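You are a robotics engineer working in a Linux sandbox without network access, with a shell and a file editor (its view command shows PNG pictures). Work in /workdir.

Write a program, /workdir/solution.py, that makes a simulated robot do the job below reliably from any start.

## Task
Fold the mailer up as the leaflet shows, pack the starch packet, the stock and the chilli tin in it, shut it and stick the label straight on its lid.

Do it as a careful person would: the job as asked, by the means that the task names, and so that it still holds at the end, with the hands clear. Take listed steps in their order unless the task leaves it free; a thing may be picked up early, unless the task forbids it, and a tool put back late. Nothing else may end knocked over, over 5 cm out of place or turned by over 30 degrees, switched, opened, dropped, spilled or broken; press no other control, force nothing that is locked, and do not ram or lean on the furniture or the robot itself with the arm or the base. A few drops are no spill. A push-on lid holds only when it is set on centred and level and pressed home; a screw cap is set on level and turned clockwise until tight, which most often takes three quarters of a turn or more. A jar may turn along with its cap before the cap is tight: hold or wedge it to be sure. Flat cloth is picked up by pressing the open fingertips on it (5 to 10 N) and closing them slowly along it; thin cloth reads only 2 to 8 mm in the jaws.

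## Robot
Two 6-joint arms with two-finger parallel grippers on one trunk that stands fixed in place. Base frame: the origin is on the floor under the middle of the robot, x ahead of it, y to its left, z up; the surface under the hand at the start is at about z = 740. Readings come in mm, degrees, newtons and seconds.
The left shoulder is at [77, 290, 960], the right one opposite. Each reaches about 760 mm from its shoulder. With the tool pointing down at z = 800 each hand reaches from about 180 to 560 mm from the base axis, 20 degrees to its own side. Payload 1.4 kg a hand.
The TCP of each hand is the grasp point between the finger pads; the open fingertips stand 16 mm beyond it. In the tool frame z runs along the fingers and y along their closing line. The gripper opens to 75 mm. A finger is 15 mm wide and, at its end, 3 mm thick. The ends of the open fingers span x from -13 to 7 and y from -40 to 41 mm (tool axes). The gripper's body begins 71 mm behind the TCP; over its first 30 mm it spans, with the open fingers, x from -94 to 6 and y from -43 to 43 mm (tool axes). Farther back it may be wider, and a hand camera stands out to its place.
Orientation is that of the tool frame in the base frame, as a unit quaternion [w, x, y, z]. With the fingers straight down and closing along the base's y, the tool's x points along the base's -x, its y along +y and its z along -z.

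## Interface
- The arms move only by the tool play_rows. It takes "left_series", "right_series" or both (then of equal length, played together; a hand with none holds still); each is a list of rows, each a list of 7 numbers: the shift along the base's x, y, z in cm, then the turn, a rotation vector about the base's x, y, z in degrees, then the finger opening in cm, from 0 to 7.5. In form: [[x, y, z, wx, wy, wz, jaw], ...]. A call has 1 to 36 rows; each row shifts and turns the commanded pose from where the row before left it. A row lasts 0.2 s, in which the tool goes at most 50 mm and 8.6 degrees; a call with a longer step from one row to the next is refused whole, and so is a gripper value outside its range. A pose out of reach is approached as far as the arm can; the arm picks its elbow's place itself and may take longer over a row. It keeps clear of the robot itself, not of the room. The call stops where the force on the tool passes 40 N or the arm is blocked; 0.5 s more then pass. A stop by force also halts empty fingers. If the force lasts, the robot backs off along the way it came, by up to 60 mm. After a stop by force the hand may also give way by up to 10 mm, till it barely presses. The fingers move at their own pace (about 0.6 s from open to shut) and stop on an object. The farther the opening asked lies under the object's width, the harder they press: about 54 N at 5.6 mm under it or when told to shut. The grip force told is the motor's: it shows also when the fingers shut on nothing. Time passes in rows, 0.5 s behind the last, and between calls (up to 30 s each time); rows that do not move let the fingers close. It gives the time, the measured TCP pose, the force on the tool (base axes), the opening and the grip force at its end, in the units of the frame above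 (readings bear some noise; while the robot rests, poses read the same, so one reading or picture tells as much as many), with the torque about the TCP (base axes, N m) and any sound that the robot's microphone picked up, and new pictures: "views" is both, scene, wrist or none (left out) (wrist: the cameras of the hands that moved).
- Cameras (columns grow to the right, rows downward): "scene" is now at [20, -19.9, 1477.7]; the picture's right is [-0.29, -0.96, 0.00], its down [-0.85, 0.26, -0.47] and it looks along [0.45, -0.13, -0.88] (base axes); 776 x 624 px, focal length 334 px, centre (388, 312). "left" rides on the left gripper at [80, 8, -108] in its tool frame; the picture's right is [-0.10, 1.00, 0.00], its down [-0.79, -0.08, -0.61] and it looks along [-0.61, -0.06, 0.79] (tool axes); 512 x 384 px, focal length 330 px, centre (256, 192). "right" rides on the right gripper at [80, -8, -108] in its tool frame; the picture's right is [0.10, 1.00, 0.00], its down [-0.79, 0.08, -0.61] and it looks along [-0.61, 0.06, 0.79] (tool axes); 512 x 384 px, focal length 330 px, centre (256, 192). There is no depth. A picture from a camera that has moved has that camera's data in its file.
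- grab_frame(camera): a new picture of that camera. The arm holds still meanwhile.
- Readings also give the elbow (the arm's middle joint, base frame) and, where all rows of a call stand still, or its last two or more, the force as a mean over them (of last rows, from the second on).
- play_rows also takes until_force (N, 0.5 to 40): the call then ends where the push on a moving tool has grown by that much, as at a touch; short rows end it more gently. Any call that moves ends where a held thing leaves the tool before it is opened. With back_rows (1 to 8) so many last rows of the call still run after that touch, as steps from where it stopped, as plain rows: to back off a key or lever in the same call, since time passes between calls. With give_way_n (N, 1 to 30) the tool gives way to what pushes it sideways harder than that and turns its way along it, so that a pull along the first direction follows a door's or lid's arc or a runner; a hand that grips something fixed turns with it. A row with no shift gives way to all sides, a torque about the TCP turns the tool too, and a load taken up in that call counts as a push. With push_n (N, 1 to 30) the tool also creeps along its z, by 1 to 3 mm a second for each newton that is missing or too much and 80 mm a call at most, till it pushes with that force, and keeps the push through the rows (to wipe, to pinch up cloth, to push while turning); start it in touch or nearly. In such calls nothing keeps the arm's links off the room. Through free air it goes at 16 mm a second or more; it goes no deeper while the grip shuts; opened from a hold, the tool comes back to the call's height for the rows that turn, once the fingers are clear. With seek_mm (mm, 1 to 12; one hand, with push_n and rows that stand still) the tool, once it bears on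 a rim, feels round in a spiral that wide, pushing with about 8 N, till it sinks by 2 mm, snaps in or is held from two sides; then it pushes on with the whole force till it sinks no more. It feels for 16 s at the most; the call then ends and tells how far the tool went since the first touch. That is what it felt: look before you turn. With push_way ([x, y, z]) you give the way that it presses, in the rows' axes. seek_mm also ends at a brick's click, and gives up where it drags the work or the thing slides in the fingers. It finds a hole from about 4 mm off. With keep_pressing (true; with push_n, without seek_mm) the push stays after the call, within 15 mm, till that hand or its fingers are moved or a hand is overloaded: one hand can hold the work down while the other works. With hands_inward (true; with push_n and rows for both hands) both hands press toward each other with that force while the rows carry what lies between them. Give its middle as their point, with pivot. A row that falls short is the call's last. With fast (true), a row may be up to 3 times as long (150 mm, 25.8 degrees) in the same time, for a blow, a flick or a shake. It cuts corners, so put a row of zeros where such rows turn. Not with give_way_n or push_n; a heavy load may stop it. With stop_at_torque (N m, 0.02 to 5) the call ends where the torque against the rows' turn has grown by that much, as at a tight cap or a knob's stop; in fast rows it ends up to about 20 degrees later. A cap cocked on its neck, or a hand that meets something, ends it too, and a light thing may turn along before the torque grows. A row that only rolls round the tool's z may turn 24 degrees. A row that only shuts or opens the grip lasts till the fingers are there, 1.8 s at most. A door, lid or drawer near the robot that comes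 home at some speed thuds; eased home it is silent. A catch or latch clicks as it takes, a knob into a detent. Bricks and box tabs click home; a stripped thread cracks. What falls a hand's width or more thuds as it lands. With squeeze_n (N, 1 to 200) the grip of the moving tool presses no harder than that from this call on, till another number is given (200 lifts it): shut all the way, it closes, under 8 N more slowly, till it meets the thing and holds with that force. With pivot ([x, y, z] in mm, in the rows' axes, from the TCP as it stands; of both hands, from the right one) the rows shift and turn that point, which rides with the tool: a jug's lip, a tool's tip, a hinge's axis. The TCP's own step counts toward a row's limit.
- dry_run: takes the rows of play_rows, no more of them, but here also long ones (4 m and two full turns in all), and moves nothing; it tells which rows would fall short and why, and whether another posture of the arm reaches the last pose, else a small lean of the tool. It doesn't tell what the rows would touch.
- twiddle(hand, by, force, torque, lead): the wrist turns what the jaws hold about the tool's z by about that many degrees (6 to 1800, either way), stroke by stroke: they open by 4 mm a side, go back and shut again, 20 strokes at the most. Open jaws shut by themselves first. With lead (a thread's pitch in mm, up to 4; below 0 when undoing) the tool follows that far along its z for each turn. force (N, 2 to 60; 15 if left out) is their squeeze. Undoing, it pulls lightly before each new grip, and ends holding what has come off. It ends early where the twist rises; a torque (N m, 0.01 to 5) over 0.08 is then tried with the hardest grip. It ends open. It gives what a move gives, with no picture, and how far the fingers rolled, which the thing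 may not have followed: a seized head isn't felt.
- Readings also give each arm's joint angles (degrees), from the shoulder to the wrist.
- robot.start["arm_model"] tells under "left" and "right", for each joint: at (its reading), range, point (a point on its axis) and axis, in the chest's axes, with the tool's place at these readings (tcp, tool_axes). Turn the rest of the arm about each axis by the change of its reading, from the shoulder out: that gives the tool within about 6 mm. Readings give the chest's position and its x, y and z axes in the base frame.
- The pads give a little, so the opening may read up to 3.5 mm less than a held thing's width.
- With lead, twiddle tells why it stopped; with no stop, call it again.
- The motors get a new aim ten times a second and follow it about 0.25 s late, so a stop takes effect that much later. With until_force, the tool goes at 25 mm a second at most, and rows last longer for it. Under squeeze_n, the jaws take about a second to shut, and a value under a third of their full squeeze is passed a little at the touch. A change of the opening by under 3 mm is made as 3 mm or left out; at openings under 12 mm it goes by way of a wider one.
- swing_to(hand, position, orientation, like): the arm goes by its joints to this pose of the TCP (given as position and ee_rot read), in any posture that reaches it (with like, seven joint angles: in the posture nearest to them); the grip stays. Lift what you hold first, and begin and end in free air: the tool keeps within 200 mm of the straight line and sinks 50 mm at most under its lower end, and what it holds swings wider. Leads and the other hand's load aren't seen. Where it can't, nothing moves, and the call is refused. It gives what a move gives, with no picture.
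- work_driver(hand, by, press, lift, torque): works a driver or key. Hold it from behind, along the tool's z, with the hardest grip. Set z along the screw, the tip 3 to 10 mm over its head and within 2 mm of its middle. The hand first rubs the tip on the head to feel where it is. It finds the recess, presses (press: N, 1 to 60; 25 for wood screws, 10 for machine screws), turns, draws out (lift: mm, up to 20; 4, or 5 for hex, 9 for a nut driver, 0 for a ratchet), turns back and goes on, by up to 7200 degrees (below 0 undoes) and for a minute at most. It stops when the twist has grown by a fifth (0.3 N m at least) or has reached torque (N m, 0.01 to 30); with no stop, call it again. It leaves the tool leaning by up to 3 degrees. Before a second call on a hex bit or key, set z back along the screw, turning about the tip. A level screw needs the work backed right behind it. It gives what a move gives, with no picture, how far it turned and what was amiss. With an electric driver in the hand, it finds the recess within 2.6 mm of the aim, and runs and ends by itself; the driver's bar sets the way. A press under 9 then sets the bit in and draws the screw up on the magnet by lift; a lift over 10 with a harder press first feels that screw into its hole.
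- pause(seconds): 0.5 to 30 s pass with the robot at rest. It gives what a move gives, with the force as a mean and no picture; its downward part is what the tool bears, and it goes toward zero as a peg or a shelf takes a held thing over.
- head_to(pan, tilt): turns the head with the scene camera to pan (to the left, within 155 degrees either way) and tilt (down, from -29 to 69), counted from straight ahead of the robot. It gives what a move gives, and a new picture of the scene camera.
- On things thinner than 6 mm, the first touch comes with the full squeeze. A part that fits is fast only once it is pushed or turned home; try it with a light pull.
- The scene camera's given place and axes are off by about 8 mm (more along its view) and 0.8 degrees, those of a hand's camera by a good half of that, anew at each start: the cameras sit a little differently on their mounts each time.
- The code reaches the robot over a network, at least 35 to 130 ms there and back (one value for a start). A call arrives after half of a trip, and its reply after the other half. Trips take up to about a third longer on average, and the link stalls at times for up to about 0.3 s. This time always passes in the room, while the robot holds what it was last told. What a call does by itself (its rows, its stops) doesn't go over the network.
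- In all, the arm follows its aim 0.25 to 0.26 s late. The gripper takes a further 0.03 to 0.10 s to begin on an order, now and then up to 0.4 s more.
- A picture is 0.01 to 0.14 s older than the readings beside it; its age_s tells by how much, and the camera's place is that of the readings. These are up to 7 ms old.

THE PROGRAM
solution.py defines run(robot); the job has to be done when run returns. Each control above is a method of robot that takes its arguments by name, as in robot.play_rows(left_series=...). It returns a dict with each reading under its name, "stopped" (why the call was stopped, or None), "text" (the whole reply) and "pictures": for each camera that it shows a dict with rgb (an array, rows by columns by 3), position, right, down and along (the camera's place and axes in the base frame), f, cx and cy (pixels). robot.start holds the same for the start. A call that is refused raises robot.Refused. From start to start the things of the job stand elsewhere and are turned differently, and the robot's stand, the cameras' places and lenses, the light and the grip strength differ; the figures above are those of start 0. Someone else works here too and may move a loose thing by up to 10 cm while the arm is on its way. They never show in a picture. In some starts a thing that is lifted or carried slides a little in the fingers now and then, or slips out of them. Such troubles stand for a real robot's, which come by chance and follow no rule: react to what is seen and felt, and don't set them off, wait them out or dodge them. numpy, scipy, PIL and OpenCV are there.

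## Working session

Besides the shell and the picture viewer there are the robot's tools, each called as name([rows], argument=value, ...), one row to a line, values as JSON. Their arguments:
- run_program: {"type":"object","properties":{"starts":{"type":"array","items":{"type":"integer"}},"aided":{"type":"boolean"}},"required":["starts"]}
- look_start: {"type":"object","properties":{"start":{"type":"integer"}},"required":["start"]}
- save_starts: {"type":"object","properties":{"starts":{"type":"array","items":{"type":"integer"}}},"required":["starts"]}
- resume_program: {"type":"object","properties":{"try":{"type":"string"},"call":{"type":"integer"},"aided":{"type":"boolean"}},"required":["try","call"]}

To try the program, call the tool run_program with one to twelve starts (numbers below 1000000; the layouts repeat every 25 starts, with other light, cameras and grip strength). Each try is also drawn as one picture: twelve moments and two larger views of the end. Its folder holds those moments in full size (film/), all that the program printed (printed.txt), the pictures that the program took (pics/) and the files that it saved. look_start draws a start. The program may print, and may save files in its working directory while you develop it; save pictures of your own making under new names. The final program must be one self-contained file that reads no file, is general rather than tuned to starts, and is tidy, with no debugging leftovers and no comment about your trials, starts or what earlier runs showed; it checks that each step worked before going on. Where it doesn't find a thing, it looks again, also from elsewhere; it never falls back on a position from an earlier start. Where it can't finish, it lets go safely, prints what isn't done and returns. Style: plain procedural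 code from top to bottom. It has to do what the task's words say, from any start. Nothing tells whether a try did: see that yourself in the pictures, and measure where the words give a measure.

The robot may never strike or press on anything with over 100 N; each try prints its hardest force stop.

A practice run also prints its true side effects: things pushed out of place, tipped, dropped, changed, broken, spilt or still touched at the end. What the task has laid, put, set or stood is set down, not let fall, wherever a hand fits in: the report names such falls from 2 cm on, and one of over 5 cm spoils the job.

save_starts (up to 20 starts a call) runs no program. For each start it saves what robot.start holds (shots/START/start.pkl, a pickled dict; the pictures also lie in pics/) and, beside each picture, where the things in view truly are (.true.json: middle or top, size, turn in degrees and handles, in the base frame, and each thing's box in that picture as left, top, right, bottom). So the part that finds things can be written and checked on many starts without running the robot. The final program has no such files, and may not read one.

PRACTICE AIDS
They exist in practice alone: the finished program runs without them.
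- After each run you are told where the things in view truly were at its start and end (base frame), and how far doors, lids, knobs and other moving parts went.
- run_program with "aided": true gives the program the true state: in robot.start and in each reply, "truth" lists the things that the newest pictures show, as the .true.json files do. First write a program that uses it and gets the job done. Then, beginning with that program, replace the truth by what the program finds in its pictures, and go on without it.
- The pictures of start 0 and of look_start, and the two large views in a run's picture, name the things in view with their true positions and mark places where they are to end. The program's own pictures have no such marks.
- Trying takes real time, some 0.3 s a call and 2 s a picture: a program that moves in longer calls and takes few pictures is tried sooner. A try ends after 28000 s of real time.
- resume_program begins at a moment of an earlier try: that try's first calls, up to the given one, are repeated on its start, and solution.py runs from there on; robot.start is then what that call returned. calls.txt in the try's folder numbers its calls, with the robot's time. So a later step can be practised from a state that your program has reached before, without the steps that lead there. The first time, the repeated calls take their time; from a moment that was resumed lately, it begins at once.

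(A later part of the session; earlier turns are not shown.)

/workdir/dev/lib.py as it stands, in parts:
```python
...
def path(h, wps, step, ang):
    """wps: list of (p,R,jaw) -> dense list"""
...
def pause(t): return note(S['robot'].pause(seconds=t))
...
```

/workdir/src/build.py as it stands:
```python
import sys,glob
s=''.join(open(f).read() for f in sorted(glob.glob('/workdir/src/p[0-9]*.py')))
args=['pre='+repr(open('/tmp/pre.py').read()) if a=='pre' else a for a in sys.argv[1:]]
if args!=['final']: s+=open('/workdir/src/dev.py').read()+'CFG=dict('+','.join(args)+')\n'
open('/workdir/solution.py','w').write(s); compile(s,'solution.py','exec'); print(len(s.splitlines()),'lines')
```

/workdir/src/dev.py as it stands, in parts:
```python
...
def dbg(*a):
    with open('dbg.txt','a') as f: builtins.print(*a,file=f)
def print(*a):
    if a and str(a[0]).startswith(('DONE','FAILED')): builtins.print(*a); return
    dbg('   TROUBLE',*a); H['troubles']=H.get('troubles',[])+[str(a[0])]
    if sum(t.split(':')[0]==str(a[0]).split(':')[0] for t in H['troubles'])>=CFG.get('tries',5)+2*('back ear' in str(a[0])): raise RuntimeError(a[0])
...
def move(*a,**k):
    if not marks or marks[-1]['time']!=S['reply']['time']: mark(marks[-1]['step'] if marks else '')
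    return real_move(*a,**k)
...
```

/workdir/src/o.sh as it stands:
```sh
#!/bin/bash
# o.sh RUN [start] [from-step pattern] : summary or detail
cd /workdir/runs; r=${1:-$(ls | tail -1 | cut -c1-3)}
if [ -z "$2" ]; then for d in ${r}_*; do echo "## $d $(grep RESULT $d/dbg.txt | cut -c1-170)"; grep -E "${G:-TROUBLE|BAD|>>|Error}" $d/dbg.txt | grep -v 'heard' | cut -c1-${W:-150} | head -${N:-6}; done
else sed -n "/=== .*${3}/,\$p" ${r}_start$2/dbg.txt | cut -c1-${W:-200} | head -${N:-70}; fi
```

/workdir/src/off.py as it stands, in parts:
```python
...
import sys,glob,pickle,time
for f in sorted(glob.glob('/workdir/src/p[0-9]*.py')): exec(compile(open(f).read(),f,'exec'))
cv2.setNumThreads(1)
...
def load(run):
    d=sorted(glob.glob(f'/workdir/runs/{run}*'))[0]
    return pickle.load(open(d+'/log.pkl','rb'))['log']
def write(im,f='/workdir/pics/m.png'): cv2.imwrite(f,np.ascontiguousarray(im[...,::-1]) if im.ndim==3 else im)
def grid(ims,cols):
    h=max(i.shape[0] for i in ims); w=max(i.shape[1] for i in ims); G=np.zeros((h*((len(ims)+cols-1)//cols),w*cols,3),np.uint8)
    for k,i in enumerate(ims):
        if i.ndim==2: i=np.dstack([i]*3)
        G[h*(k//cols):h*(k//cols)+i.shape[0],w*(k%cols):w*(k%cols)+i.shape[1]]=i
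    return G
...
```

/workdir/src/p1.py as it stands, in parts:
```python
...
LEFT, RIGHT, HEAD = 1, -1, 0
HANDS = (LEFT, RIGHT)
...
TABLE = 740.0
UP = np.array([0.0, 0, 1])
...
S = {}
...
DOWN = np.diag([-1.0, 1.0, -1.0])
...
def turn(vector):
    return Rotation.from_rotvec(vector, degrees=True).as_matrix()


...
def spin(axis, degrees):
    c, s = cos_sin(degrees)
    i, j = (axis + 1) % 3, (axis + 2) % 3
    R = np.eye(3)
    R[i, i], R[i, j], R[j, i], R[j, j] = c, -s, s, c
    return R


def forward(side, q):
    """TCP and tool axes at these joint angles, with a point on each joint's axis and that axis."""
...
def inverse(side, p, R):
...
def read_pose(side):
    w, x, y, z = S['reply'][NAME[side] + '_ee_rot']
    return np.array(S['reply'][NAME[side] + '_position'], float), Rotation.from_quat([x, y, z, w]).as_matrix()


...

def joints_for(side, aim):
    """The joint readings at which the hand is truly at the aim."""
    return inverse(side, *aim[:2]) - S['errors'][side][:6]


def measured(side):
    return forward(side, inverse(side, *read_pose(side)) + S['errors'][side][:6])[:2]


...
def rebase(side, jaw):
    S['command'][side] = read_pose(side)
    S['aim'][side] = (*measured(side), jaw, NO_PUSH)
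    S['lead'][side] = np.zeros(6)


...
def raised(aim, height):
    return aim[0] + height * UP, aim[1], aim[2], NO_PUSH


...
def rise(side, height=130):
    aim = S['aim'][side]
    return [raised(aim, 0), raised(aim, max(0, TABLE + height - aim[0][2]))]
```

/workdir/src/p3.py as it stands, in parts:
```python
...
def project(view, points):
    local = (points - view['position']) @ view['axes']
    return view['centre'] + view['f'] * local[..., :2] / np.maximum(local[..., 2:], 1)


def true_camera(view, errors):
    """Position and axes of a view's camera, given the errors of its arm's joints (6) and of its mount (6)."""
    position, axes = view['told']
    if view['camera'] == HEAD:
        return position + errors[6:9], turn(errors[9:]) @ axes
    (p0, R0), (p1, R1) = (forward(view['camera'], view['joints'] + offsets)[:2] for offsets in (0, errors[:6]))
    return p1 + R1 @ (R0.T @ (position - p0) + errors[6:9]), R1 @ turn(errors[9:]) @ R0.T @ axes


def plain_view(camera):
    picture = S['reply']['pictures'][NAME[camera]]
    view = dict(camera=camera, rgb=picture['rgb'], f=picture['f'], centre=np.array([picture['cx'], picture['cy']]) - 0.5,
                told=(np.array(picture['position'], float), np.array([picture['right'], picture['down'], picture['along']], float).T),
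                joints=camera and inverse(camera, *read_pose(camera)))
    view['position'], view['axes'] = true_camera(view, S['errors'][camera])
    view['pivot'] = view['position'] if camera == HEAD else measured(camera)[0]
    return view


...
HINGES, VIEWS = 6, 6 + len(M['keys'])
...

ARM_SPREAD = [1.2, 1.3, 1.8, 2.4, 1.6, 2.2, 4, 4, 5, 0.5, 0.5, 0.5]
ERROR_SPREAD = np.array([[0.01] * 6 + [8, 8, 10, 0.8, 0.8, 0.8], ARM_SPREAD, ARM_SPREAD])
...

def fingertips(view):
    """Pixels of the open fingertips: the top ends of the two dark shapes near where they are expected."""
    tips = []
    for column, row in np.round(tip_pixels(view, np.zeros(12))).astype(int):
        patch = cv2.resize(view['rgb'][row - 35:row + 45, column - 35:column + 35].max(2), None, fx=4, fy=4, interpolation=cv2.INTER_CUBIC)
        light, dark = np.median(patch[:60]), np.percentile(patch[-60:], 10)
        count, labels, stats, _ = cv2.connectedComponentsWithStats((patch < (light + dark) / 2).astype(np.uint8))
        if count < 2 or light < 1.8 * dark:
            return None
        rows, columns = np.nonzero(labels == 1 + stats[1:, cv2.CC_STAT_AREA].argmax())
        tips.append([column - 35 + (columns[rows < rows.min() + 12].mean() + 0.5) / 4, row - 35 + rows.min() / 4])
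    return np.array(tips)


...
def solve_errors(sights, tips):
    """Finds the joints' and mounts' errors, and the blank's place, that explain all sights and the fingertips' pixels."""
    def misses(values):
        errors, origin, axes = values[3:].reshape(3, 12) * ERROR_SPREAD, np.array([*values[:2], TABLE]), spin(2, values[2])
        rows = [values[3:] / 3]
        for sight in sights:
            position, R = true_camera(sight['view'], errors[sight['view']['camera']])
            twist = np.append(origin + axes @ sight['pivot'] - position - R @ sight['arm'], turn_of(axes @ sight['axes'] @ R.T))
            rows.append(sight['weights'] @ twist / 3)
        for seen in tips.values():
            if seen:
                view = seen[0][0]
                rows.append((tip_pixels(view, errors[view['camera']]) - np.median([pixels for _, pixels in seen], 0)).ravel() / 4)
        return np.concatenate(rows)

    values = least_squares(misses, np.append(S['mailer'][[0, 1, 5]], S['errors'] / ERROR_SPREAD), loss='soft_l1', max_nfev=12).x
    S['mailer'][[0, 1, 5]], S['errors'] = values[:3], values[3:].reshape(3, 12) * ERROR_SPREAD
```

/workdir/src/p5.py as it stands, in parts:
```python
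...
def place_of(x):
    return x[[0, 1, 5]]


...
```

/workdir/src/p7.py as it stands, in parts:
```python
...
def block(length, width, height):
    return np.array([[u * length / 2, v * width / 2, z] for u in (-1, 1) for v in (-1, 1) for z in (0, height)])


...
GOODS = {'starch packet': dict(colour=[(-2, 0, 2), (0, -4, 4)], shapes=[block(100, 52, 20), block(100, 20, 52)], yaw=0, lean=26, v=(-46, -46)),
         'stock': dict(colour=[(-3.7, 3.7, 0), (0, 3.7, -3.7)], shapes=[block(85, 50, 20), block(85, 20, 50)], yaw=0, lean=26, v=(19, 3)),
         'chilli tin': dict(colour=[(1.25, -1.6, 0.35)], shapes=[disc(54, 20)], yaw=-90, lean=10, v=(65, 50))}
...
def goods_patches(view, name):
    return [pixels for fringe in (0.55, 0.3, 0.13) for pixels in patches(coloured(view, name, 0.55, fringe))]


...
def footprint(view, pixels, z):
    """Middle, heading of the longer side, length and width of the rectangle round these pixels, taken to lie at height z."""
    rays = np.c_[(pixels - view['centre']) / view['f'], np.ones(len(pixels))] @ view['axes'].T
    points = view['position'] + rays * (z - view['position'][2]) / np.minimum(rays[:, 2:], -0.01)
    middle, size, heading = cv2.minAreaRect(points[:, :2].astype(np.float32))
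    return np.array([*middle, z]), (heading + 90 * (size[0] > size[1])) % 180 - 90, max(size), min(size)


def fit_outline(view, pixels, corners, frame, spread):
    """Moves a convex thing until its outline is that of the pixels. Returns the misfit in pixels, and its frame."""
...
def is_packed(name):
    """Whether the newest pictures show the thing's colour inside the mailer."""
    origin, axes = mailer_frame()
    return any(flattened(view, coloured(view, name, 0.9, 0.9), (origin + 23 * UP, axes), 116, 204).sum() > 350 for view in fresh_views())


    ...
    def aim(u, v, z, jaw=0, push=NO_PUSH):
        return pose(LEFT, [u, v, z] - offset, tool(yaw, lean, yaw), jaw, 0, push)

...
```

```bash
cd /workdir && cp -r src /tmp/src_before_tie && python3 - <<'E'
import re
def sub(f,a,b,n=1):
    s=open(f).read(); assert s.count(a)>=1,(f,a); open(f,'w').write(s.replace(a,b) if n==0 else s.replace(a,b,n))
sub('src/p1.py','''def joints_for(side, aim):
    """The joint readings at which the hand is truly at the aim."""
    return inverse(side, *aim[:2]) - S['errors'][side][:6]


def measured(side):
    return forward(side, inverse(side, *read_pose(side)) + S['errors'][side][:6])[:2]
''','''def true_pose(side, q, errors):
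    """Where a hand is at these joint readings, given the errors of the joints (6), the camera's mount (6) and the shoulder's place (3)."""
    p, R = forward(side, q + errors[:6])[:2]
    return p + errors[12:], R


def joints_for(side, aim):
    """The joint readings at which the hand is truly at the aim."""
    return inverse(side, aim[0] - S['errors'][side][12:], aim[1]) - S['errors'][side][:6]


def measured(side):
    return true_pose(side, inverse(side, *read_pose(side)), S['errors'][side])
''')
sub('src/p2.py','''    """Position and axes of a view's camera, given the errors of its arm's joints (6) and of its mount (6)."""
    position, axes = view['told']
    if view['camera'] == HEAD:
        return position + errors[6:9], turn(errors[9:]) @ axes
    (p0, R0), (p1, R1) = (forward(view['camera'], view['joints'] + offsets)[:2] for offsets in (0, errors[:6]))
    return p1 + R1 @ (R0.T @ (position - p0) + errors[6:9]), R1 @ turn(errors[9:]) @ R0.T @ axes
''','''    position, axes = view['told']
    if view['camera'] == HEAD:
        return position + errors[6:9], turn(errors[9:12]) @ axes
    (p0, R0), (p1, R1) = forward(view['camera'], view['joints'])[:2], true_pose(view['camera'], view['joints'], errors)
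    return p1 + R1 @ (R0.T @ (position - p0) + errors[6:9]), R1 @ turn(errors[9:12]) @ R0.T @ axes
''') if 'def true_camera' in open('src/p2.py').read() else None
E
grep -n "def true_camera" src/*.py; grep -n "errors\|ERROR_SPREAD" src/p[2-9].py | cut -c1-170
```

```text
src/p3.py:40:def true_camera(view, errors):
src/p3.py:40:def true_camera(view, errors):
src/p3.py:41:    """Position and axes of a view's camera, given the errors of its arm's joints (6) and of its mount (6)."""
src/p3.py:44:        return position + errors[6:9], turn(errors[9:]) @ axes
src/p3.py:45:    (p0, R0), (p1, R1) = (forward(view['camera'], view['joints'] + offsets)[:2] for offsets in (0, errors[:6]))
src/p3.py:46:    return p1 + R1 @ (R0.T @ (position - p0) + errors[6:9]), R1 @ turn(errors[9:]) @ R0.T @ axes
src/p3.py:54:    view['position'], view['axes'] = true_camera(view, S['errors'][camera])
src/p3.py:221:ERROR_SPREAD = np.array([[0.01] * 6 + [8, 8, 10, 0.8, 0.8, 0.8], ARM_SPREAD, ARM_SPREAD])
src/p3.py:225:def tip_pixels(view, errors):
src/p3.py:226:    p, R = forward(view['camera'], view['joints'] + errors[:6])[:2]
src/p3.py:227:    position, axes = true_camera(view, errors)
src/p3.py:258:def solve_errors(sights, tips):
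src/p3.py:259:    """Finds the joints' and mounts' errors, and the blank's place, that explain all sights and the fingertips' pixels."""
src/p3.py:261:        errors, origin, axes = values[3:].reshape(3, 12) * ERROR_SPREAD, np.array([*values[:2], TABLE]), spin(2, values[2])
src/p3.py:264:            position, R = true_camera(sight['view'], errors[sight['view']['camera']])
src/p3.py:270:                rows.append((tip_pixels(view, errors[view['camera']]) - np.median([pixels for _, pixels in seen], 0)).ravel() / 4)
src/p3.py:273:    values = least_squares(misses, np.append(S['mailer'][[0, 1, 5]], S['errors'] / ERROR_SPREAD), loss='soft_l1', max_nfev=12).x
src/p3.py:274:    S['mailer'][[0, 1, 5]], S['errors'] = values[:3], values[3:].reshape(3, 12) * ERROR_SPREAD
src/p4.py:70:        views, spread = [edge_view(view)], np.r_[40, 40, 0.01, 0.01, 0.01, 8, np.full(VIEWS - HINGES, 0.01), ERROR_SPREAD[HEAD, 6:]]
src/p4.py:81:    sights, tips = [sight_blank(scene, ERROR_SPREAD[HEAD, 6:])], {side: [] for side in HANDS}
src/p4.py:94:        solve_errors(sights, tips)
src/p4.py:100:    scene['position'], scene['axes'] = true_camera(scene, S['errors'][HEAD])
src/p4.py:125:    S['errors'][:] = 0
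src/p9.py:56:    S.update(robot=robot, reply=robot.start, command={}, aim={}, lead={}, warm={}, holds={}, locked=set(), label=None, clicks=0, errors=np.zeros((3, 12)),
```

```bash
cd /workdir && cat > /tmp/sub.py <<'E'
def sub(f,a,b,n=1):
    f='/workdir/src/'+f+'.py'; s=open(f).read(); assert s.count(a)>=1,(f,a); open(f,'w').write(s.replace(a,b) if n==0 else s.replace(a,b,n))
def between(f,a,b,new):
    f='/workdir/src/'+f+'.py'; s=open(f).read(); i=s.index(a); j=s.index(b,i) if b else len(s); open(f,'w').write(s[:i]+new+s[j:])
E
python3 - <<'E'
import sys; sys.path.insert(0,'/tmp')
from sub import *
between('p3','def true_camera','def plain_view','''def true_camera(view, errors):
    position, axes = view['told']
    if view['camera'] == HEAD:
        return position + errors[6:9], turn(errors[9:12]) @ axes
    (p0, R0), (p1, R1) = forward(view['camera'], view['joints'])[:2], true_pose(view['camera'], view['joints'], errors)
    return p1 + R1 @ (R0.T @ (position - p0) + errors[6:9]), R1 @ turn(errors[9:12]) @ R0.T @ axes


''')
between('p3','ARM_SPREAD =','def fingertips','''HEAD_SPREAD = [8, 8, 10, 0.45, 0.45, 0.45]
ARM_SPREAD = [0.35, 0.15, 0.15, 2, 1.5, 2, 4, 4, 4, 0.3, 0.3, 0.3, 0.8, 0.8, 0.5]
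ERROR_SPREAD = np.array([[0] * 6 + HEAD_SPREAD + [0] * 3, ARM_SPREAD, ARM_SPREAD])
OPEN_TIPS = np.array([[6, -39.5, 16], [6, 39.5, 16]])


def all_errors(values):
    """The errors of head and arms: sag, and so many spreads of each kind, which leave the TCP true with the hand before its shoulder."""
    errors = np.reshape(values, (3, 15)) * ERROR_SPREAD
    for side in HANDS:
        home = np.array([400, side * 300, 885])
        errors[side, 12:] += home - forward(side, inverse(side, home, DOWN) + errors[side, :6])[0] + [1.5, side * 1.5, -5.3]
        errors[side, 1:3] += [-0.97, 0.51]
    return errors


def tip_pixels(view, errors):
    p, R = true_pose(view['camera'], view['joints'], errors)
    position, axes = true_camera(view, errors)
    return project(dict(view, position=position, axes=axes), p + OPEN_TIPS @ R.T)


''')
sub('p3','tip_pixels(view, np.zeros(12))','tip_pixels(view, np.zeros(15))')
sub('p3',"errors, origin, axes = values[3:].reshape(3, 12) * ERROR_SPREAD,","errors, origin, axes = all_errors(values[3:]),")
sub('p3',"rows.append(sight['weights'] @ twist / 3)","rows.append(sight['weights'] @ twist / 4)")
sub('p3',"0)).ravel() / 4)","0)).ravel() / 5)")
between('p3',"    values = least_squares(misses, np.append(S['mailer']",None,'''    values = least_squares(misses, np.append(S['mailer'][[0, 1, 5]], np.zeros(45)), loss='soft_l1', max_nfev=8).x
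    S['mailer'][[0, 1, 5]], S['errors'] = values[:3], all_errors(values[3:])
''')
sub('p4','ERROR_SPREAD[HEAD, 6:]','HEAD_SPREAD',0)
sub('p4',"S['errors'][:] = 0","S['errors'] = all_errors(np.zeros(45))")
sub('p9',"errors=np.zeros((3, 12))","errors=np.zeros((3, 15))")
E
cat > /tmp/c10.py <<'E'
import sys; sys.path.insert(0,'/workdir/src')
from off import *
D=pickle.load(open('/tmp/sights.pkl','rb')); seen={e['run'][-3:]:e for e in D}; out={}
for k,e in sorted(seen.items()):
    S['mailer']=np.zeros(VIEWS); S['mailer'][[0,1,5]]=e['head']; t=time.time(); solve_errors(e['sights'],e['tips']); out[k]=S['errors'],place_of(S['mailer'])
    print(k,place_of(S['mailer'])-e['truth'],f'{time.time()-t:.1f}s',S['errors'][1],S['errors'][2][:6])
pickle.dump(out,open('/tmp/newerr.pkl','wb'))
E
python3 /tmp/c10.py
```

```text
100 [-3.8  6.  -0.4] 1.7s [ 0.1 -1.   0.5  1.  -1.7  2.  -1.4 -2.7  0.1  0.1  0.  -0.   5.8  8.4 -6.2] [ 0.  -1.   0.5 -0.1 -0.1 -0.7]
101 [-4.5 -1.3 -0.2] 1.7s [ 0.1 -1.   0.5 -2.2 -2.6  0.9  1.4  1.4 -0.9  0.  -0.1 -0.  -7.9 10.  -4. ] [ 0.2 -1.   0.5 -2.6  1.5 -4.5]
102 [ 5.5 -5.2 -0.3] 1.6s [-0.  -1.   0.5  0.9  1.1 -0.5 -0.3 -0.3  0.7 -0.   0.   0.   5.4 -2.4 -6. ] [ 0.  -1.   0.5 -0.7 -0.  -1.2]
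103 [-4.1  2.5  0.2] 1.1s [ 0.1 -1.   0.5  1.  -0.5  2.3 -5.3 -3.9 -2.2  0.  -0.1 -0.   5.4  5.1 -6.1] [ 0.2 -1.   0.5  1.7  0.4 -2.7]
104 [-7.3  1.   0.3] 1.3s [  0.2  -1.    0.5  -3.    0.3   0.9  -0.2  -1.5   0.4   0.   -0.   -0.  -11.5   2.8  -3.5] [ 0.1 -1.   0.5  2.4 -2.9 -1.1]
105 [7.6 5.9 0.4] 1.1s [-0.3 -1.   0.5  3.7  2.   0.4 -7.4 -3.5  6.1  0.  -0.1  0.  17.5 -5.8 -8.7] [-0.1 -1.   0.5 -2.3 -2.2  1.1]
108 [7.  4.8 0.3] 1.6s [-0.1 -1.   0.5 -0.   1.7  1.4  0.9  6.6 -3.4 -0.1 -0.1 -0.1  1.5 -2.4 -5.3] [-0.1 -1.   0.5  1.3  0.5  1.3]
109 [-5.4  8.   0.2] 1.8s [ 0.  -1.   0.5  1.7 -1.   2.1 -3.8 -1.1 -0.2  0.  -0.1 -0.   8.7  6.2 -6.8] [ 0.  -1.   0.5 -1.9 -1.7  1.7]
111 [ 8.3 -9.4 -0.1] 1.8s [ -0.2  -1.    0.5   0.5   3.2  -1.4  -5.1   1.4   3.8  -0.1  -0.   -0.    3.8 -10.2  -6. ] [ 0.  -1.   0.5  0.4  0.3 -0.4]
112 [ 4.2 -7.7  0.1] 1.2s [-0.  -1.   0.5  3.8  1.4 -0.9 -3.9  1.5  5.  -0.   0.1 -0.  17.6 -3.8 -8.7] [-0.  -1.   0.5  2.4  0.2 -1.9]
113 [-4.4  0.9 -0.3] 1.2s [ 0.2 -1.   0.5  0.8 -0.3  0.3 -6.   3.5  4.7  0.   0.  -0.   3.1  3.9 -6.2] [ 0.8 -0.9  0.5  0.2  0.5  2.3]
114 [ 5.1 -1.6 -0.6] 1.0s [-0.1 -1.   0.5 -1.4 -1.7  1.4 -4.4 -1.8 -1.5  0.1 -0.1 -0.  -4.4  7.  -4.4] [-0.  -1.   0.5  0.1  0.5 -1.6]
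116 [ 9.4 -9.5 -0.7] 1.3s [-0.1 -1.   0.5 -1.1  1.   0.9  1.3 -0.9  0.4  0.   0.  -0.  -3.2 -1.3 -4.5] [ 0.  -1.   0.5 -0.5 -0.5 -0.6]
119 [ 3.7 -1.1 -0.1] 1.4s [ -0.2  -1.    0.5  -5.    0.9   2.8  -3.8  -1.5  -1.9   0.   -0.1  -0.1 -19.7  -0.5  -2.6] [-0.  -1.   0.5  3.2  1.5 -0.8]
120 [-3.7 -0.6 -0.2] 1.7s [ -0.   -1.    0.5  -3.   -0.5   0.8   1.3   3.7   2.5  -0.1  -0.   -0.1 -11.4   3.5  -3.5] [ 0.2 -1.   0.5  0.8  0.5 -1.2]
121 [-0.8  0.6 -0.3] 1.7s [ 0.1 -1.   0.5  1.  -1.6 -1.   5.6  3.4  0.5  0.  -0.2 -0.   5.6  6.  -6.1] [-0.  -1.   0.5 -0.  -0.3  0.1]
123 [10.   1.8  0.3] 1.6s [ 0.1 -1.   0.5  2.5 -1.8 -3.8 -1.9  6.8  3.1 -0.   0.   0.  12.1  4.2 -7.3] [-0.2 -1.   0.5  1.7  0.4 -1.4]
124 [8.2 0.9 0.3] 1.3s [-0.3 -1.   0.5  1.1 -0.1  0.7 -5.  -3.   1.4  0.1 -0.1  0.   6.7  0.6 -6.2] [-0.3 -1.   0.5 -2.   0.4 -0.8]
```

```bash
cd /workdir && python3 - <<'E'
import sys; sys.path.insert(0,'/tmp')
from sub import *
sub('p3',"loss='soft_l1', max_nfev=8).x","max_nfev=8).x")
sub('p3',"        return np.concatenate(rows)\n\n    values","        return np.arcsinh(np.concatenate(rows))\n\n    values")
E
python3 /tmp/c10.py
```

```text
100 [-0.2  1.7 -0.4] 2.7s [-0.2 -1.   0.5  0.6 -1.7  1.7 -4.5 -3.5  2.7  0.1  0.4 -0.   4.1  6.2 -6.3] [ 0.2 -0.9  0.5 -0.1  0.4 -0.5]
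101 [-1.7  0.3 -0.3] 2.5s [-0.  -1.   0.5 -2.  -2.4  0.8  1.8  1.8  0.   0.  -0.4  0.1 -6.9  9.3 -3.9] [ 0.3 -1.   0.5 -2.8  1.8 -4.4]
102 [ 1.1 -0.8 -0.2] 2.6s [ 0.4 -1.   0.5  1.3  1.2 -0.1  0.3 -0.2 -2.2 -0.1  0.3 -0.1  6.6  0.4 -6.3] [ 0.1 -1.   0.5 -0.6 -0.1 -1.3]
103 [-0.7  0.4  0. ] 1.8s [ 0.2 -1.   0.5  0.9 -0.3  2.4 -6.6 -4.1  0.8  0.1 -0.3  0.1  4.6  5.6 -6.2] [ 0.2 -1.   0.5  1.9  0.8 -2.7]
104 [-0.5  0.   0.4] 1.9s [  0.4  -1.    0.5  -3.3   1.    1.1  -1.5  -1.4   2.8   0.1  -0.1  -0.1 -12.8   1.6  -3.8] [-0.2 -1.   0.5  2.2 -2.8 -1.4]
105 [-1.1  1.2 -0.6] 1.5s [ 0.2 -0.9  0.5  3.3  1.4 -0.  -7.6 -4.   8.5  0.  -0.1 -0.1 15.2 -2.7 -7.4] [-0.4 -0.9  0.5 -2.2 -1.7  1.8]
108 [ 0.6 -1.4  0.2] 1.5s [ 0.4 -1.   0.5 -0.1  1.4  1.7  3.   6.4 -5.   0.   0.  -0.   1.1  0.8 -5. ] [ 0.3 -1.   0.5  2.1  0.5  1.8]
109 [0.3 0.7 0. ] 1.7s [ 0.1 -0.9  0.5  1.2 -0.9  2.  -8.2 -2.9  6.5 -0.  -0.2 -0.   6.4  5.7 -6.2] [-0.  -1.   0.5 -1.7 -1.2  1.8]
111 [ 3.1 -1.1 -0.1] 1.2s [ 0.9 -1.   0.6  1.   3.3 -0.2 -4.4  2.2  2.6 -0.2 -0.2  0.   5.7 -2.5 -6.6] [-0.2 -1.   0.5  0.7  0.1 -0.5]
112 [-0.8 -1.4  0.7] 1.7s [ 0.5 -0.9  0.5  4.   1.5  0.4 -1.5  3.6  2.  -0.  -0.1  0.1 18.3  0.1 -8.8] [ 0.3 -0.9  0.5  1.9 -0.  -2.3]
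113 [ 0.2 -0.7 -0.4] 2.0s [ 0.1 -0.9  0.5  0.6 -0.5  0.1 -7.4  3.1  6.1  0.   0.2 -0.1  4.   3.5 -5.8] [ 0.  -0.9  0.5  0.5  0.3  1.8]
114 [-0.9  1.6  0.1] 1.9s [-0.1 -1.   0.5 -1.2 -2.1  2.2 -5.7 -1.8 -3.3  0.2 -0.3 -0.1 -3.4  8.4 -5.1] [ 0.1 -0.9  0.5  0.2  0.3 -2.2]
116 [ 1.7 -0.8 -0.4] 2.6s [ 0.3 -1.   0.5 -0.5  0.8  1.9  5.3 -1.4 -4.1 -0.3  0.1 -0.1 -0.8  2.5 -5. ] [-0.3 -0.9  0.5 -0.3 -1.1 -1.4]
119 [-0.4  1.6 -0.5] 1.9s [  0.1  -1.    0.5  -4.6   1.    2.7  -2.6  -1.4  -3.9  -0.   -0.1  -0.1 -18.3   1.   -2.6] [ 0.4 -0.9  0.6  3.   1.3 -0.2]
120 [-0.4 -0.3 -0.3] 2.3s [  0.   -1.    0.5  -3.2  -0.5   0.8   0.    4.6   5.8  -0.1  -0.2  -0.1 -12.3   3.5  -3.7] [ 0.3 -1.   0.5  1.   1.1 -1.1]
121 [-0.9  0.2 -0.3] 2.0s [ 0.1 -1.   0.5  1.  -1.6 -0.9  5.7  3.4  0.5 -0.  -0.2 -0.   5.5  6.  -6. ] [ 0.  -1.   0.5  0.  -0.3  0.1]
123 [-0.1  1.2  0.4] 2.5s [ 0.1 -1.   0.5  2.8 -2.1 -4.  -0.6  8.3  2.2  0.2  0.3 -0.  13.3  5.3 -7.6] [ 0.1 -1.   0.6  1.6 -0.5 -1.1]
124 [-0.6  0.4 -0.2] 2.1s [ 0.2 -1.   0.5  1.2 -0.3  0.7 -3.5 -2.5  0.4  0.3 -0.   0.1  6.4  3.9 -6.2] [-0.1 -1.   0.5 -1.7  0.1 -0.1]
```

```bash
cd /workdir && cat > /tmp/g5.py <<'E'
import sys; sys.path.insert(0,'/workdir/src')
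from off import *
G=pickle.load(open('/tmp/gset.pkl','rb')); N=pickle.load(open('/tmp/newerr.pkl','rb')); A=[];B=[]
for o in G:
    if not o['step'].startswith('pack') or 'close_in' not in o['where'] or 'seek' in o['where']: continue
    name=o['step'][9:]; k=o['run'][-3:]
    if k=='119' and o['n']>217: continue
    t,e=o['gauge']; p=o['T'][name]['centre']; s=''
    for tag,err,c in (('old',np.c_[o['errors'],np.zeros((3,3))],e[:2]+(spin(2,e[2]-t[2])@[p[0]-t[0],p[1]-t[1],0])[:2]),('new',N[k][0],np.array(p[:2]))):
        S.update(reply=o['r'],errors=err,warm=o['warm']); v=plain_view(LEFT); F=[]
        for px in goods_patches(v,name):
            m,hh,l,w=footprint(v,px,TABLE+18)
            F.append(fit_outline(v,px,GOODS[name]['shapes'][0],(m-14*UP,spin(2,hh)),[60,60,.1,.05,.05,30]))
        if F:
            f=min(F,key=lambda f:f[0]); d=f[1][0][:2]-c; s+=f' | {tag} {f[0]:.1f} {d}'; (A if tag=='old' else B).append(np.r_[d,f[0]])
    print(o['run'],o['n'],name[:3],np.round(p[:2]),s)
for X in (A,B): print(np.median(X,0),np.sqrt(np.mean(np.square(X),0)),np.percentile(np.abs(X),90,0))
E
python3 /tmp/g5.py | tail -60
```

```text
080_start101 183 sta [416. 452.]  | old 1.6 [ 1.9 -2.7] | new 1.4 [ 5.3 -3.4]
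080_start101 197 sto [504. 468.]  | old 0.5 [1.6 3.4] | new 0.7 [4.  1.3]
080_start101 211 chi [326. 436.]  | old 1.0 [1.  1.6] | new 1.1 [3.2 4.7]
082_start111 176 sta [366. 317.]  | old 1.2 [-5.1  8.4] | new 1.4 [-4.2  9.2]
082_start111 185 sta [337. 308.]  | old 0.9 [-2.3 -1.1] | new 0.9 [-0.1 -1.9]
082_start111 199 sto [455. 314.]  | old 0.9 [-2.3  9.6] | new 0.9 [-2.2  9.7]
082_start111 213 chi [275. 320.]  | old 1.1 [-3.5  4.7] | new 1.4 [-2.7  4.4]
083_start100 191 sta [335. 234.]  | old 1.1 [-6.6  6.3] | new 1.1 [-2.1  9. ]
083_start100 205 sto [424. 245.]  | old 2.7 [-5.6  7.1] | new 2.7 [-1.4  7.3]
083_start100 219 chi [245. 223.]  | old 0.9 [-4.7  1.6] | new 1.1 [-1.   4.5]
083_start102 190 sta [488. 336.]  | old 0.7 [-3.   6.5] | new 0.6 [0.3 4.8]
083_start102 204 sto [575. 320.]  | old 0.7 [1.7 4.3] | new 0.4 [5.2 3. ]
083_start102 218 chi [398. 352.]  | old 1.4 [-1.4  2.4] | new 1.5 [1.5 1.2]
083_start109 178 sta [410. 423.]  | old 1.1 [-3.   0.3] | new 1.1 [ 1.3 -0.2]
083_start109 192 sto [493. 391.]  | old 1.0 [-2.  -1.5] | new 0.9 [ 1.7 -2.2]
083_start109 200 sto [418. 408.]  | old 0.8 [-3.7 -3.4] | new 0.6 [ 0.5 -3.4]
083_start109 214 chi [325. 456.]  | old 1.7 [-2.5  0.2] | new 1.9 [1.4 3.5]
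083_start109 216 chi [325. 456.]  | old 1.6 [-2.6 -0. ] | new 1.7 [1.3 3.3]
083_start109 218 chi [325. 456.]  | old 1.6 [-2.3  0.2] | new 1.7 [1.6 3.5]
083_start109 220 chi [325. 456.]  | old 1.6 [-2.5 -0. ] | new 1.7 [1.5 3.3]
083_start109 222 chi [325. 456.]  | old 1.6 [-2.6  0.1] | new 1.8 [1.4 3.3]
083_start109 229 chi [325. 456.]  | old 1.6 [-2.4 -0.2] | new 1.7 [1.5 3.1]
083_start109 231 chi [325. 456.]  | old 1.6 [-2.1 -0.3] | new 1.7 [1.9 3. ]
083_start109 233 chi [325. 456.]  | old 1.7 [-2.1 -0.5] | new 1.8 [1.8 2.7]
083_start109 235 chi [325. 456.]  | old 1.6 [-2.5  0.1] | new 1.8 [1.4 3.4]
083_start109 237 chi [325. 456.]  | old 1.7 [-2.5 -0.1] | new 1.8 [1.5 3.2]
083_start109 244 chi [325. 456.]  | old 1.6 [-2.4  0. ] | new 1.7 [1.5 3.3]
083_start109 246 chi [325. 456.]  | old 1.6 [-2.6  0.2] | new 1.8 [1.3 3.6]
083_start109 248 chi [325. 456.]  | old 1.7 [-2.5  0.2] | new 1.8 [1.5 3.5]
083_start109 250 chi [325. 456.]  | old 1.7 [-2.6  0.1] | new 1.8 [1.4 3.3]
083_start109 252 chi [325. 456.]  | old 1.6 [-2.7  0.1] | new 1.8 [1.3 3.5]
083_start112 223 sta [370. 480.]  | old 1.2 [ 8.6 -4.4] | new 1.2 [ 4.6 -6.3]
083_start112 237 sto [455. 507.]  | old 2.2 [8.1 1.3] | new 1.5 [3.2 1.4]
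083_start112 251 chi [284. 452.]  | old 1.3 [4.9 4.5] | new 1.7 [1.  0.7]
083_start112 267 chi [300. 324.]  | old 2.4 [2.2 2.1] | new 2.8 [-1.   1.7]
083_start114 192 sta [448. 485.]  | old 1.3 [ 0.8 -3.5] | new 1.3 [ 1.7 -1.4]
083_start114 206 sto [537. 473.]  | old 1.0 [2.6 0.7] | new 0.9 [2.4 2.4]
083_start114 220 chi [358. 498.]  | old 1.1 [1.7 1.6] | new 1.2 [2.2 4.6]
083_start116 185 sta [443. 329.]  | old 2.9 [-3.2 -0.4] | new 2.9 [ 2.1 -2.5]
083_start119 196 sta [446. 482.]  | old 0.8 [-3.1  3.9] | new 0.8 [-1.8  6.7]
083_start119 210 sto [533. 501.]  | old 9.0 [-23.1 -39.5] | new 9.5 [-19.3 -42.6]
083_start119 212 sto [533. 501.]  | old 6.2 [-22.9 -26.7] | new 6.7 [-18.7 -28.7]
083_start119 214 sto [533. 501.]  | old 10.7 [-27.8 -44.2] | new 11.2 [-23.4 -46.9]
083_start119 216 sto [533. 501.]  | old 4.5 [-30.4 -23.8] | new 4.7 [-27.6 -26.7]
083_start119 217 sto [533. 501.]  | old 7.7 [-34. -33.] | new 8.0 [-30.4 -36.2]
083_start124 190 sta [444. 391.]  | old 0.9 [-3.2  0.7] | new 0.9 [-0.2 -1.9]
083_start124 204 sto [532. 385.]  | old 1.3 [-0.7 -1.1] | new 1.4 [ 1.7 -3.9]
083_start124 218 chi [352. 397.]  | old 0.7 [-3.5  2.5] | new 0.9 [-1.2  2.8]
[-2.5  0.2  1.6] [ 9.6 11.5  2.9] [12.9 13.9  3.3]
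[1.4 3.  1.6] [ 8.1 12.6  3.1] [ 9.3 14.8  3.4]
```

```bash
cd /workdir && cat > /tmp/g6.py <<'E'
import sys; sys.path.insert(0,'/workdir/src')
from off import *
G=pickle.load(open('/tmp/gset.pkl','rb')); N=pickle.load(open('/tmp/newerr.pkl','rb')); ims=[]
for o in G:
    k=o['run'][-3:]
    if (k,o['n']) not in (('119',209),('119',210),('119',212),('100',205),('111',199),('116',185)) or 'left' not in o['r']['pictures']: continue
    name=o['step'][9:]; S.update(reply=o['r'],errors=N[k][0],warm=o['warm']); v=plain_view(LEFT); im=v['rgb'].copy(); T=o['T'][name]
    for px in goods_patches(v,name): cv2.polylines(im,[px],True,(255,0,255),1)
    c=project(v,np.array([*T['centre'][:2],744])+GOODS[name]['shapes'][0]@spin(2,T['yaw']+90).T); cv2.polylines(im,[cv2.convexHull(c.astype(np.int32))],True,(0,0,255),1)
    cv2.putText(im,f"{k} {o['n']}",(3,370),0,.6,(255,255,0),2); ims.append(im); print(k,o['n'],T['centre'],T['yaw'],T['tilt'],T.get('size'))
write(grid(ims,3))
E
python3 /tmp/g6.py
```

```text
111 199 [455.0, 314.0, 754.0] -89.0 0 [85.0, 50.0, 20.0]
100 205 [424.0, 245.0, 754.0] -80.0 0 [85.0, 50.0, 20.0]
116 185 [443.0, 329.0, 754.0] -92.0 0 [100.0, 52.0, 20.0]
119 209 [533.0, 501.0, 754.0] -75.0 0 [85.0, 50.0, 20.0]
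119 210 [533.0, 501.0, 754.0] -75.0 0 [85.0, 50.0, 20.0]
119 212 [533.0, 501.0, 754.0] -75.0 0 [85.0, 50.0, 20.0]
```

View /workdir/pics/m.png

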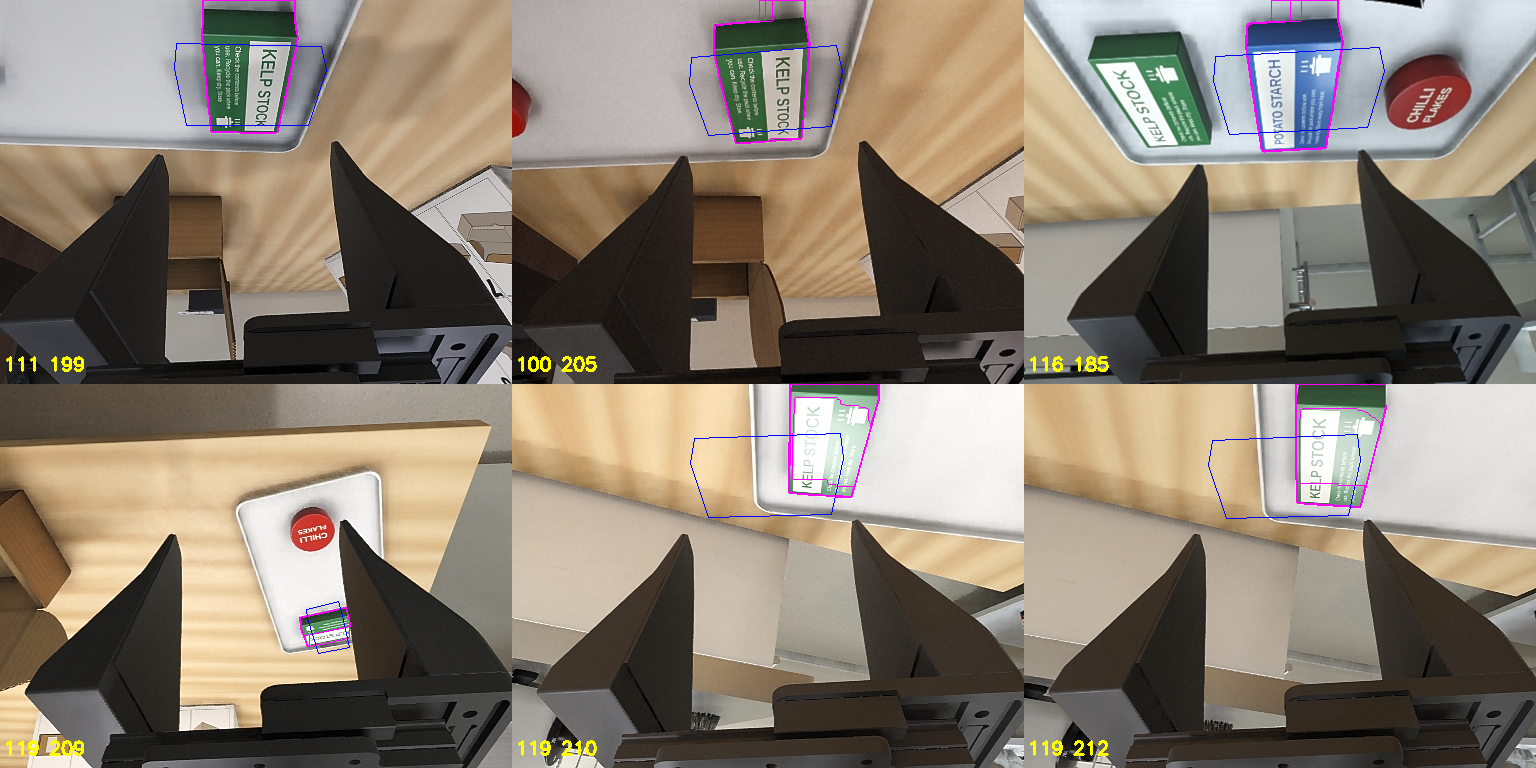

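```bash
cd /workdir && cat > /tmp/g7.py <<'E'
import sys; sys.path.insert(0,'/workdir/src')
from off import *
L=load('083_start119')
for e in L:
    if e['n'] in (196,209,210,211,212,213):
        r=e['r']; S['reply']=r; print(e['n'],e['where'],r['left_position'],r['left_joint angles'],inverse(1,*read_pose(1)),r['left_wrist_force'],r['stopped'],[t['centre'] for t in r.get('truth',[]) if t['name']=='stock'], {k:v for k,v in r.items() if 'reach' in k or 'limit' in k or 'allow' in k})
        if 'left' in r['pictures']: print('   ',r['pictures']['left']['position'],r['pictures']['left'].get('age_s'))
E
python3 /tmp/g7.py; N=400 W=200 src/o.sh 083 119 "pack the stock" | head -20
```

```text
196 pack/close_in:1271 [432.3, 507.0, 838.0] [-34.1, 45.1, 0.0, 74.2, 68.5, 62.8, -99.7] [-34.1  45.1  74.3  68.4  62.8 -99.6] [2.6, 1.9, 2.1] None [[533.0, 501.0, 754.0]] {"left joints allow a turn about the tool's z of": [10.0, -220.0]}
    [389.4 621.3 895. ] 0.057
209 close_in/seek:1259 [226.0, 396.4, 1001.0] [-25.8, -4.5, 0.0, 105.0, 84.3, 88.5, -25.7] [-25.7  -4.6 105.   84.3  88.6 -25.6] [-1.3, -1.8, -2.6] None [[533.0, 501.0, 754.0]] {"left joints allow a turn about the tool's z of": [90.0, -150.0]}
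    [ 152.4  411.  1113. ] 0.036
210 pack/close_in:1271 [539.3, 451.0, 831.4] [-14.2, 69.5, 0.0, 29.3, 85.4, 114.4, 91.0] [-14.2  69.3  29.7  85.1 114.4  90.9] [-0.4, -0.2, 1.1] None [[533.0, 501.0, 754.0]] {"left joints allow a turn about the tool's z of": [0.0, -20.0]}
    [565.7 337.1 897. ] 0.025
211 close_in/seek:1259 [227.5, 397.6, 1002.8] [-26.5, -3.9, 0.0, 104.0, 84.9, 87.8, -25.8] [-26.5  -3.9 104.   84.9  87.7 -25.8] [3.3, -0.8, 1.2] None [[533.0, 501.0, 754.0]] {"left joints allow a turn about the tool's z of": [80.0, -140.0]}
    [ 153.2  412.4 1114.6] 0.031
212 pack/close_in:1271 [541.4, 450.6, 831.6] [-14.2, 68.8, 0.0, 30.6, 84.0, 114.2, 90.4] [-14.2  68.9  30.3  84.1 114.3  90.4] [2.7, 1.4, 1.6] None [[533.0, 501.0, 754.0]] {"left joints allow a turn about the tool's z of": [10.0, -20.0]}
    [566.  336.2 897.4] 0.053
213 close_in/seek:1259 [224.3, 396.3, 1001.1] [-26.5, -4.4, 0.0, 105.0, 84.7, 87.8, -26.0] [-26.5  -4.4 104.9  84.8  87.8 -26. ] [0.9, -1.4, -1.1] None [[533.0, 501.0, 754.0]] {"left joints allow a turn about the tool's z of": [80.0, -140.0]}
    [ 150.7  411.9 1113.1] 0.056
=== pack the stock: call 207 t=573.9
#208 pack:1313 L[-32 290 151]e[3 1 1]F[3 0 1]w72 M[-2 1 0]
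#209 close_in/seek:1259 L[-121 401 240]e[1 0 0]F[-1 -2 -3]w72 M[-2 1 0]
#210 pack/close_in:1271 L[204 442 81]e[-5 -2 -3]F[0 0 1]w72 M[-2 1 0]
#211 close_in/seek:1259 L[-119 402 242]e[3 1 2]F[3 -1 1]w72 M[-2 1 0]
#212 pack/close_in:1271 L[206 441 82]e[-2 -3 -3]F[3 1 2]w72 M[-2 1 0]
#213 close_in/seek:1259 L[-122 401 240]e[-1 0 0]F[1 -1 -1]w72 M[-2 1 0]
#214 pack/close_in:1271 L[206 444 75]e[-3 1 -9]F[5 2 -1]w72 M[-2 1 0]
#215 close_in/seek:1259 L[-119 400 247]e[3 -1 7]F[0 -1 -1]w72 M[-2 1 0]
#216 pack/close_in:1271 L[177 441 134]e[-31 -2 50]F[2 1 1]w72 M[-2 1 0]
   >> left hand out of reach, approached as far as the arm can row 17 (row 17: joint 4 at its end (1 is at the shoulder); short by 12.0 mm and 4.0 degrees)
#217 pack/close_in:1271 L[195 443 121]e[-14 0 37]F[-1 0 -1]w72 M[-2 1 0]
   >> left hand out of reach, approached as far as the arm can row 1 (row 1: joint 4 at its end (1 is at the shoulder); short by 13.0 mm and 3.0 degrees)
#218 pack/close_in:1271 L[214 445 96]e[6 1 12]F[-2 0 0]w72 M[-2 1 0]
#219 pack:1316 L[209 466 30]e[-1 -2 1]F[-5 -2 1]w72 M[-2 1 0]
#220 pack:1318 L[198 473 -3]e[-10 -5 -11]F[2 0 -1]w72 M[-2 1 0] sto[207 480 14 14 0]
   TROUBLE pack the stock: a hand is held back
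#221 recover/withdraw:765 L[209 446 52]e[3 -2 0]F[3 1 0]w72 M[-2 1 0]
#222 recover/withdraw:767 L[206 445 150]e[0 -3 -5]F[0 0 -1]w72 M[-2 1 0]
#223 recover/withdraw:767 R[-45 -215 179]e[1 0 0]F[0 1 0]w50 M[-2 1 0]
```

```bash
cd /workdir && cat > /tmp/g8.py <<'E'
import sys; sys.path.insert(0,'/workdir/src')
from off import *
L=load('083_start119'); N=pickle.load(open('/tmp/newerr.pkl','rb')); ims=[]; T={}
for e in L:
    for t in e['r'].get('truth',[]): T[t['name']]=t
    if e['n'] in (196,209,210,216,218,219):
        S.update(reply=e['r'],errors=N['119'][0]); v=plain_view(LEFT); im=v['rgb'].copy()
        for name,t in T.items():
            if 'size' in t and 'mailer' not in name and t['centre'][1]>200:
                if e['n']==210: print(name,t)
                for err,col in ((N['119'][0][1],(0,0,255)),(np.zeros(15),(255,0,0))):
                    v['position'],v['axes']=true_camera(v,err)
                    B=block(*t['size'])-[0,0,t['size'][2]/2]; P=np.array(t['centre'])+B@spin(2,t['yaw']).T
                    for a,b in ((1,3),(3,7),(7,5),(5,1)):
                        pts=np.linspace(P[a],P[b],20); pts=pts[(pts-v['position'])@v['axes'][:,2]>30]
                        if len(pts)>1: cv2.polylines(im,[project(v,pts).astype(np.int32)],False,col,1)
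        cv2.putText(im,f"{e['n']}",(3,370),0,.6,(255,255,0),2); ims.append(im)
write(grid(ims,3))
E
python3 /tmp/g8.py
```

```text
stock {'name': 'stock', 'centre': [533.0, 501.0, 754.0], 'size': [85.0, 50.0, 20.0], 'yaw': -75.0, 'tilt': 0, 'foot_top_z': [744.0, 764.0]}
chilli tin {'name': 'chilli tin', 'centre': [357.0, 462.0, 754.0], 'size': [54.0, 54.0, 20.0], 'yaw': -78.0, 'tilt': 0, 'foot_top_z': [744.0, 764.0]}
white goods tray {'name': 'white goods tray', 'centre': [443.0, 481.0, 747.0], 'size': [170.0, 290.0, 14.0], 'yaw': -78.0, 'tilt': 0, 'foot_top_z': [740.0, 754.0]}
```

View /workdir/pics/m.png

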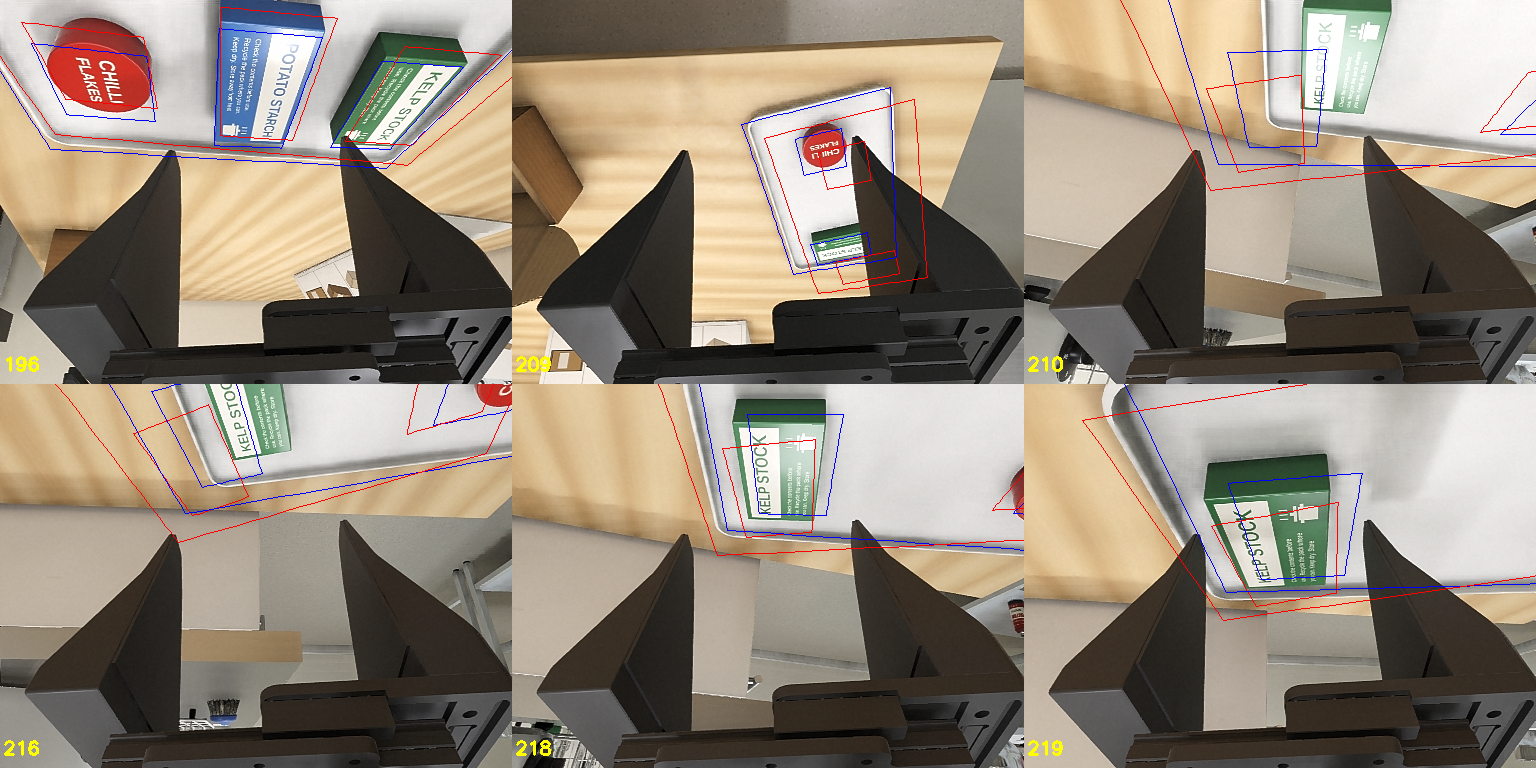

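```bash
cd /workdir && cat > /tmp/pre.py <<'E'
N=pickle.load(open('/tmp/newerr.pkl','rb')); S['errors']=N['119'][0]
for s in HANDS: rebase(s,72)
LOG=pickle.load(open(glob.glob('/workdir/runs/083_start119')[0]+'/log.pkl','rb'))['log']
A={e['n']:e['aim'][1] for e in LOG}
def show():
    dbg('      ',S['reply']['time'],S['reply']['left_joint angles'],S['reply']['left_position'])
for n in (210,210):
    move({LEFT:rise(LEFT,200)+[A[209]]},free=True,views='wrist'); show()
    move({LEFT:[raised(A[n],40),A[n]]},free=True,views='wrist'); show()
    for k in range(2):
        S['reply']=S['robot'].grab_frame(camera='left'); show()
    S['reply']=S['robot'].pause(seconds=2); S['reply']=S['robot'].grab_frame(camera='left'); show()
E
python3 src/build.py pre "first='end'"; grep -E "^ *(209|210|211|212|213|214)\b" runs/083_start119/calls.txt | cut -c1-200
```

```text
1825 lines
209 578.1 s play_rows
210 582.8 s play_rows
211 587.4 s play_rows
212 592.0 s play_rows
213 596.7 s play_rows
214 601.4 s play_rows
```

```bash
cd /workdir && cp /tmp/newerr.pkl /workdir/newerr.pkl && sed -i "s#/tmp/newerr#/workdir/newerr#" /tmp/pre.py && python3 src/build.py pre "first='end'" && sed -i "s/first=0$/first=([n for n,*_ in STEPS]+['end']).index(CFG.get('first',STEPS[0][0]))/" src/dev.py && python3 src/build.py pre "first='end'"; grep -n "first=" src/dev.py | cut -c1-140
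```

```text
1825 lines
1825 lines
78:    w=Wrap(robot); begin(w); first=([n for n,*_ in STEPS]+['end']).index(CFG.get('first',STEPS[0][0]))
84:        S.update(found['S']); H.update(found['H']); first=([n for n,*_ in STEPS]+['end']).index(CFG.get('first',found['step'])); w.start=
```

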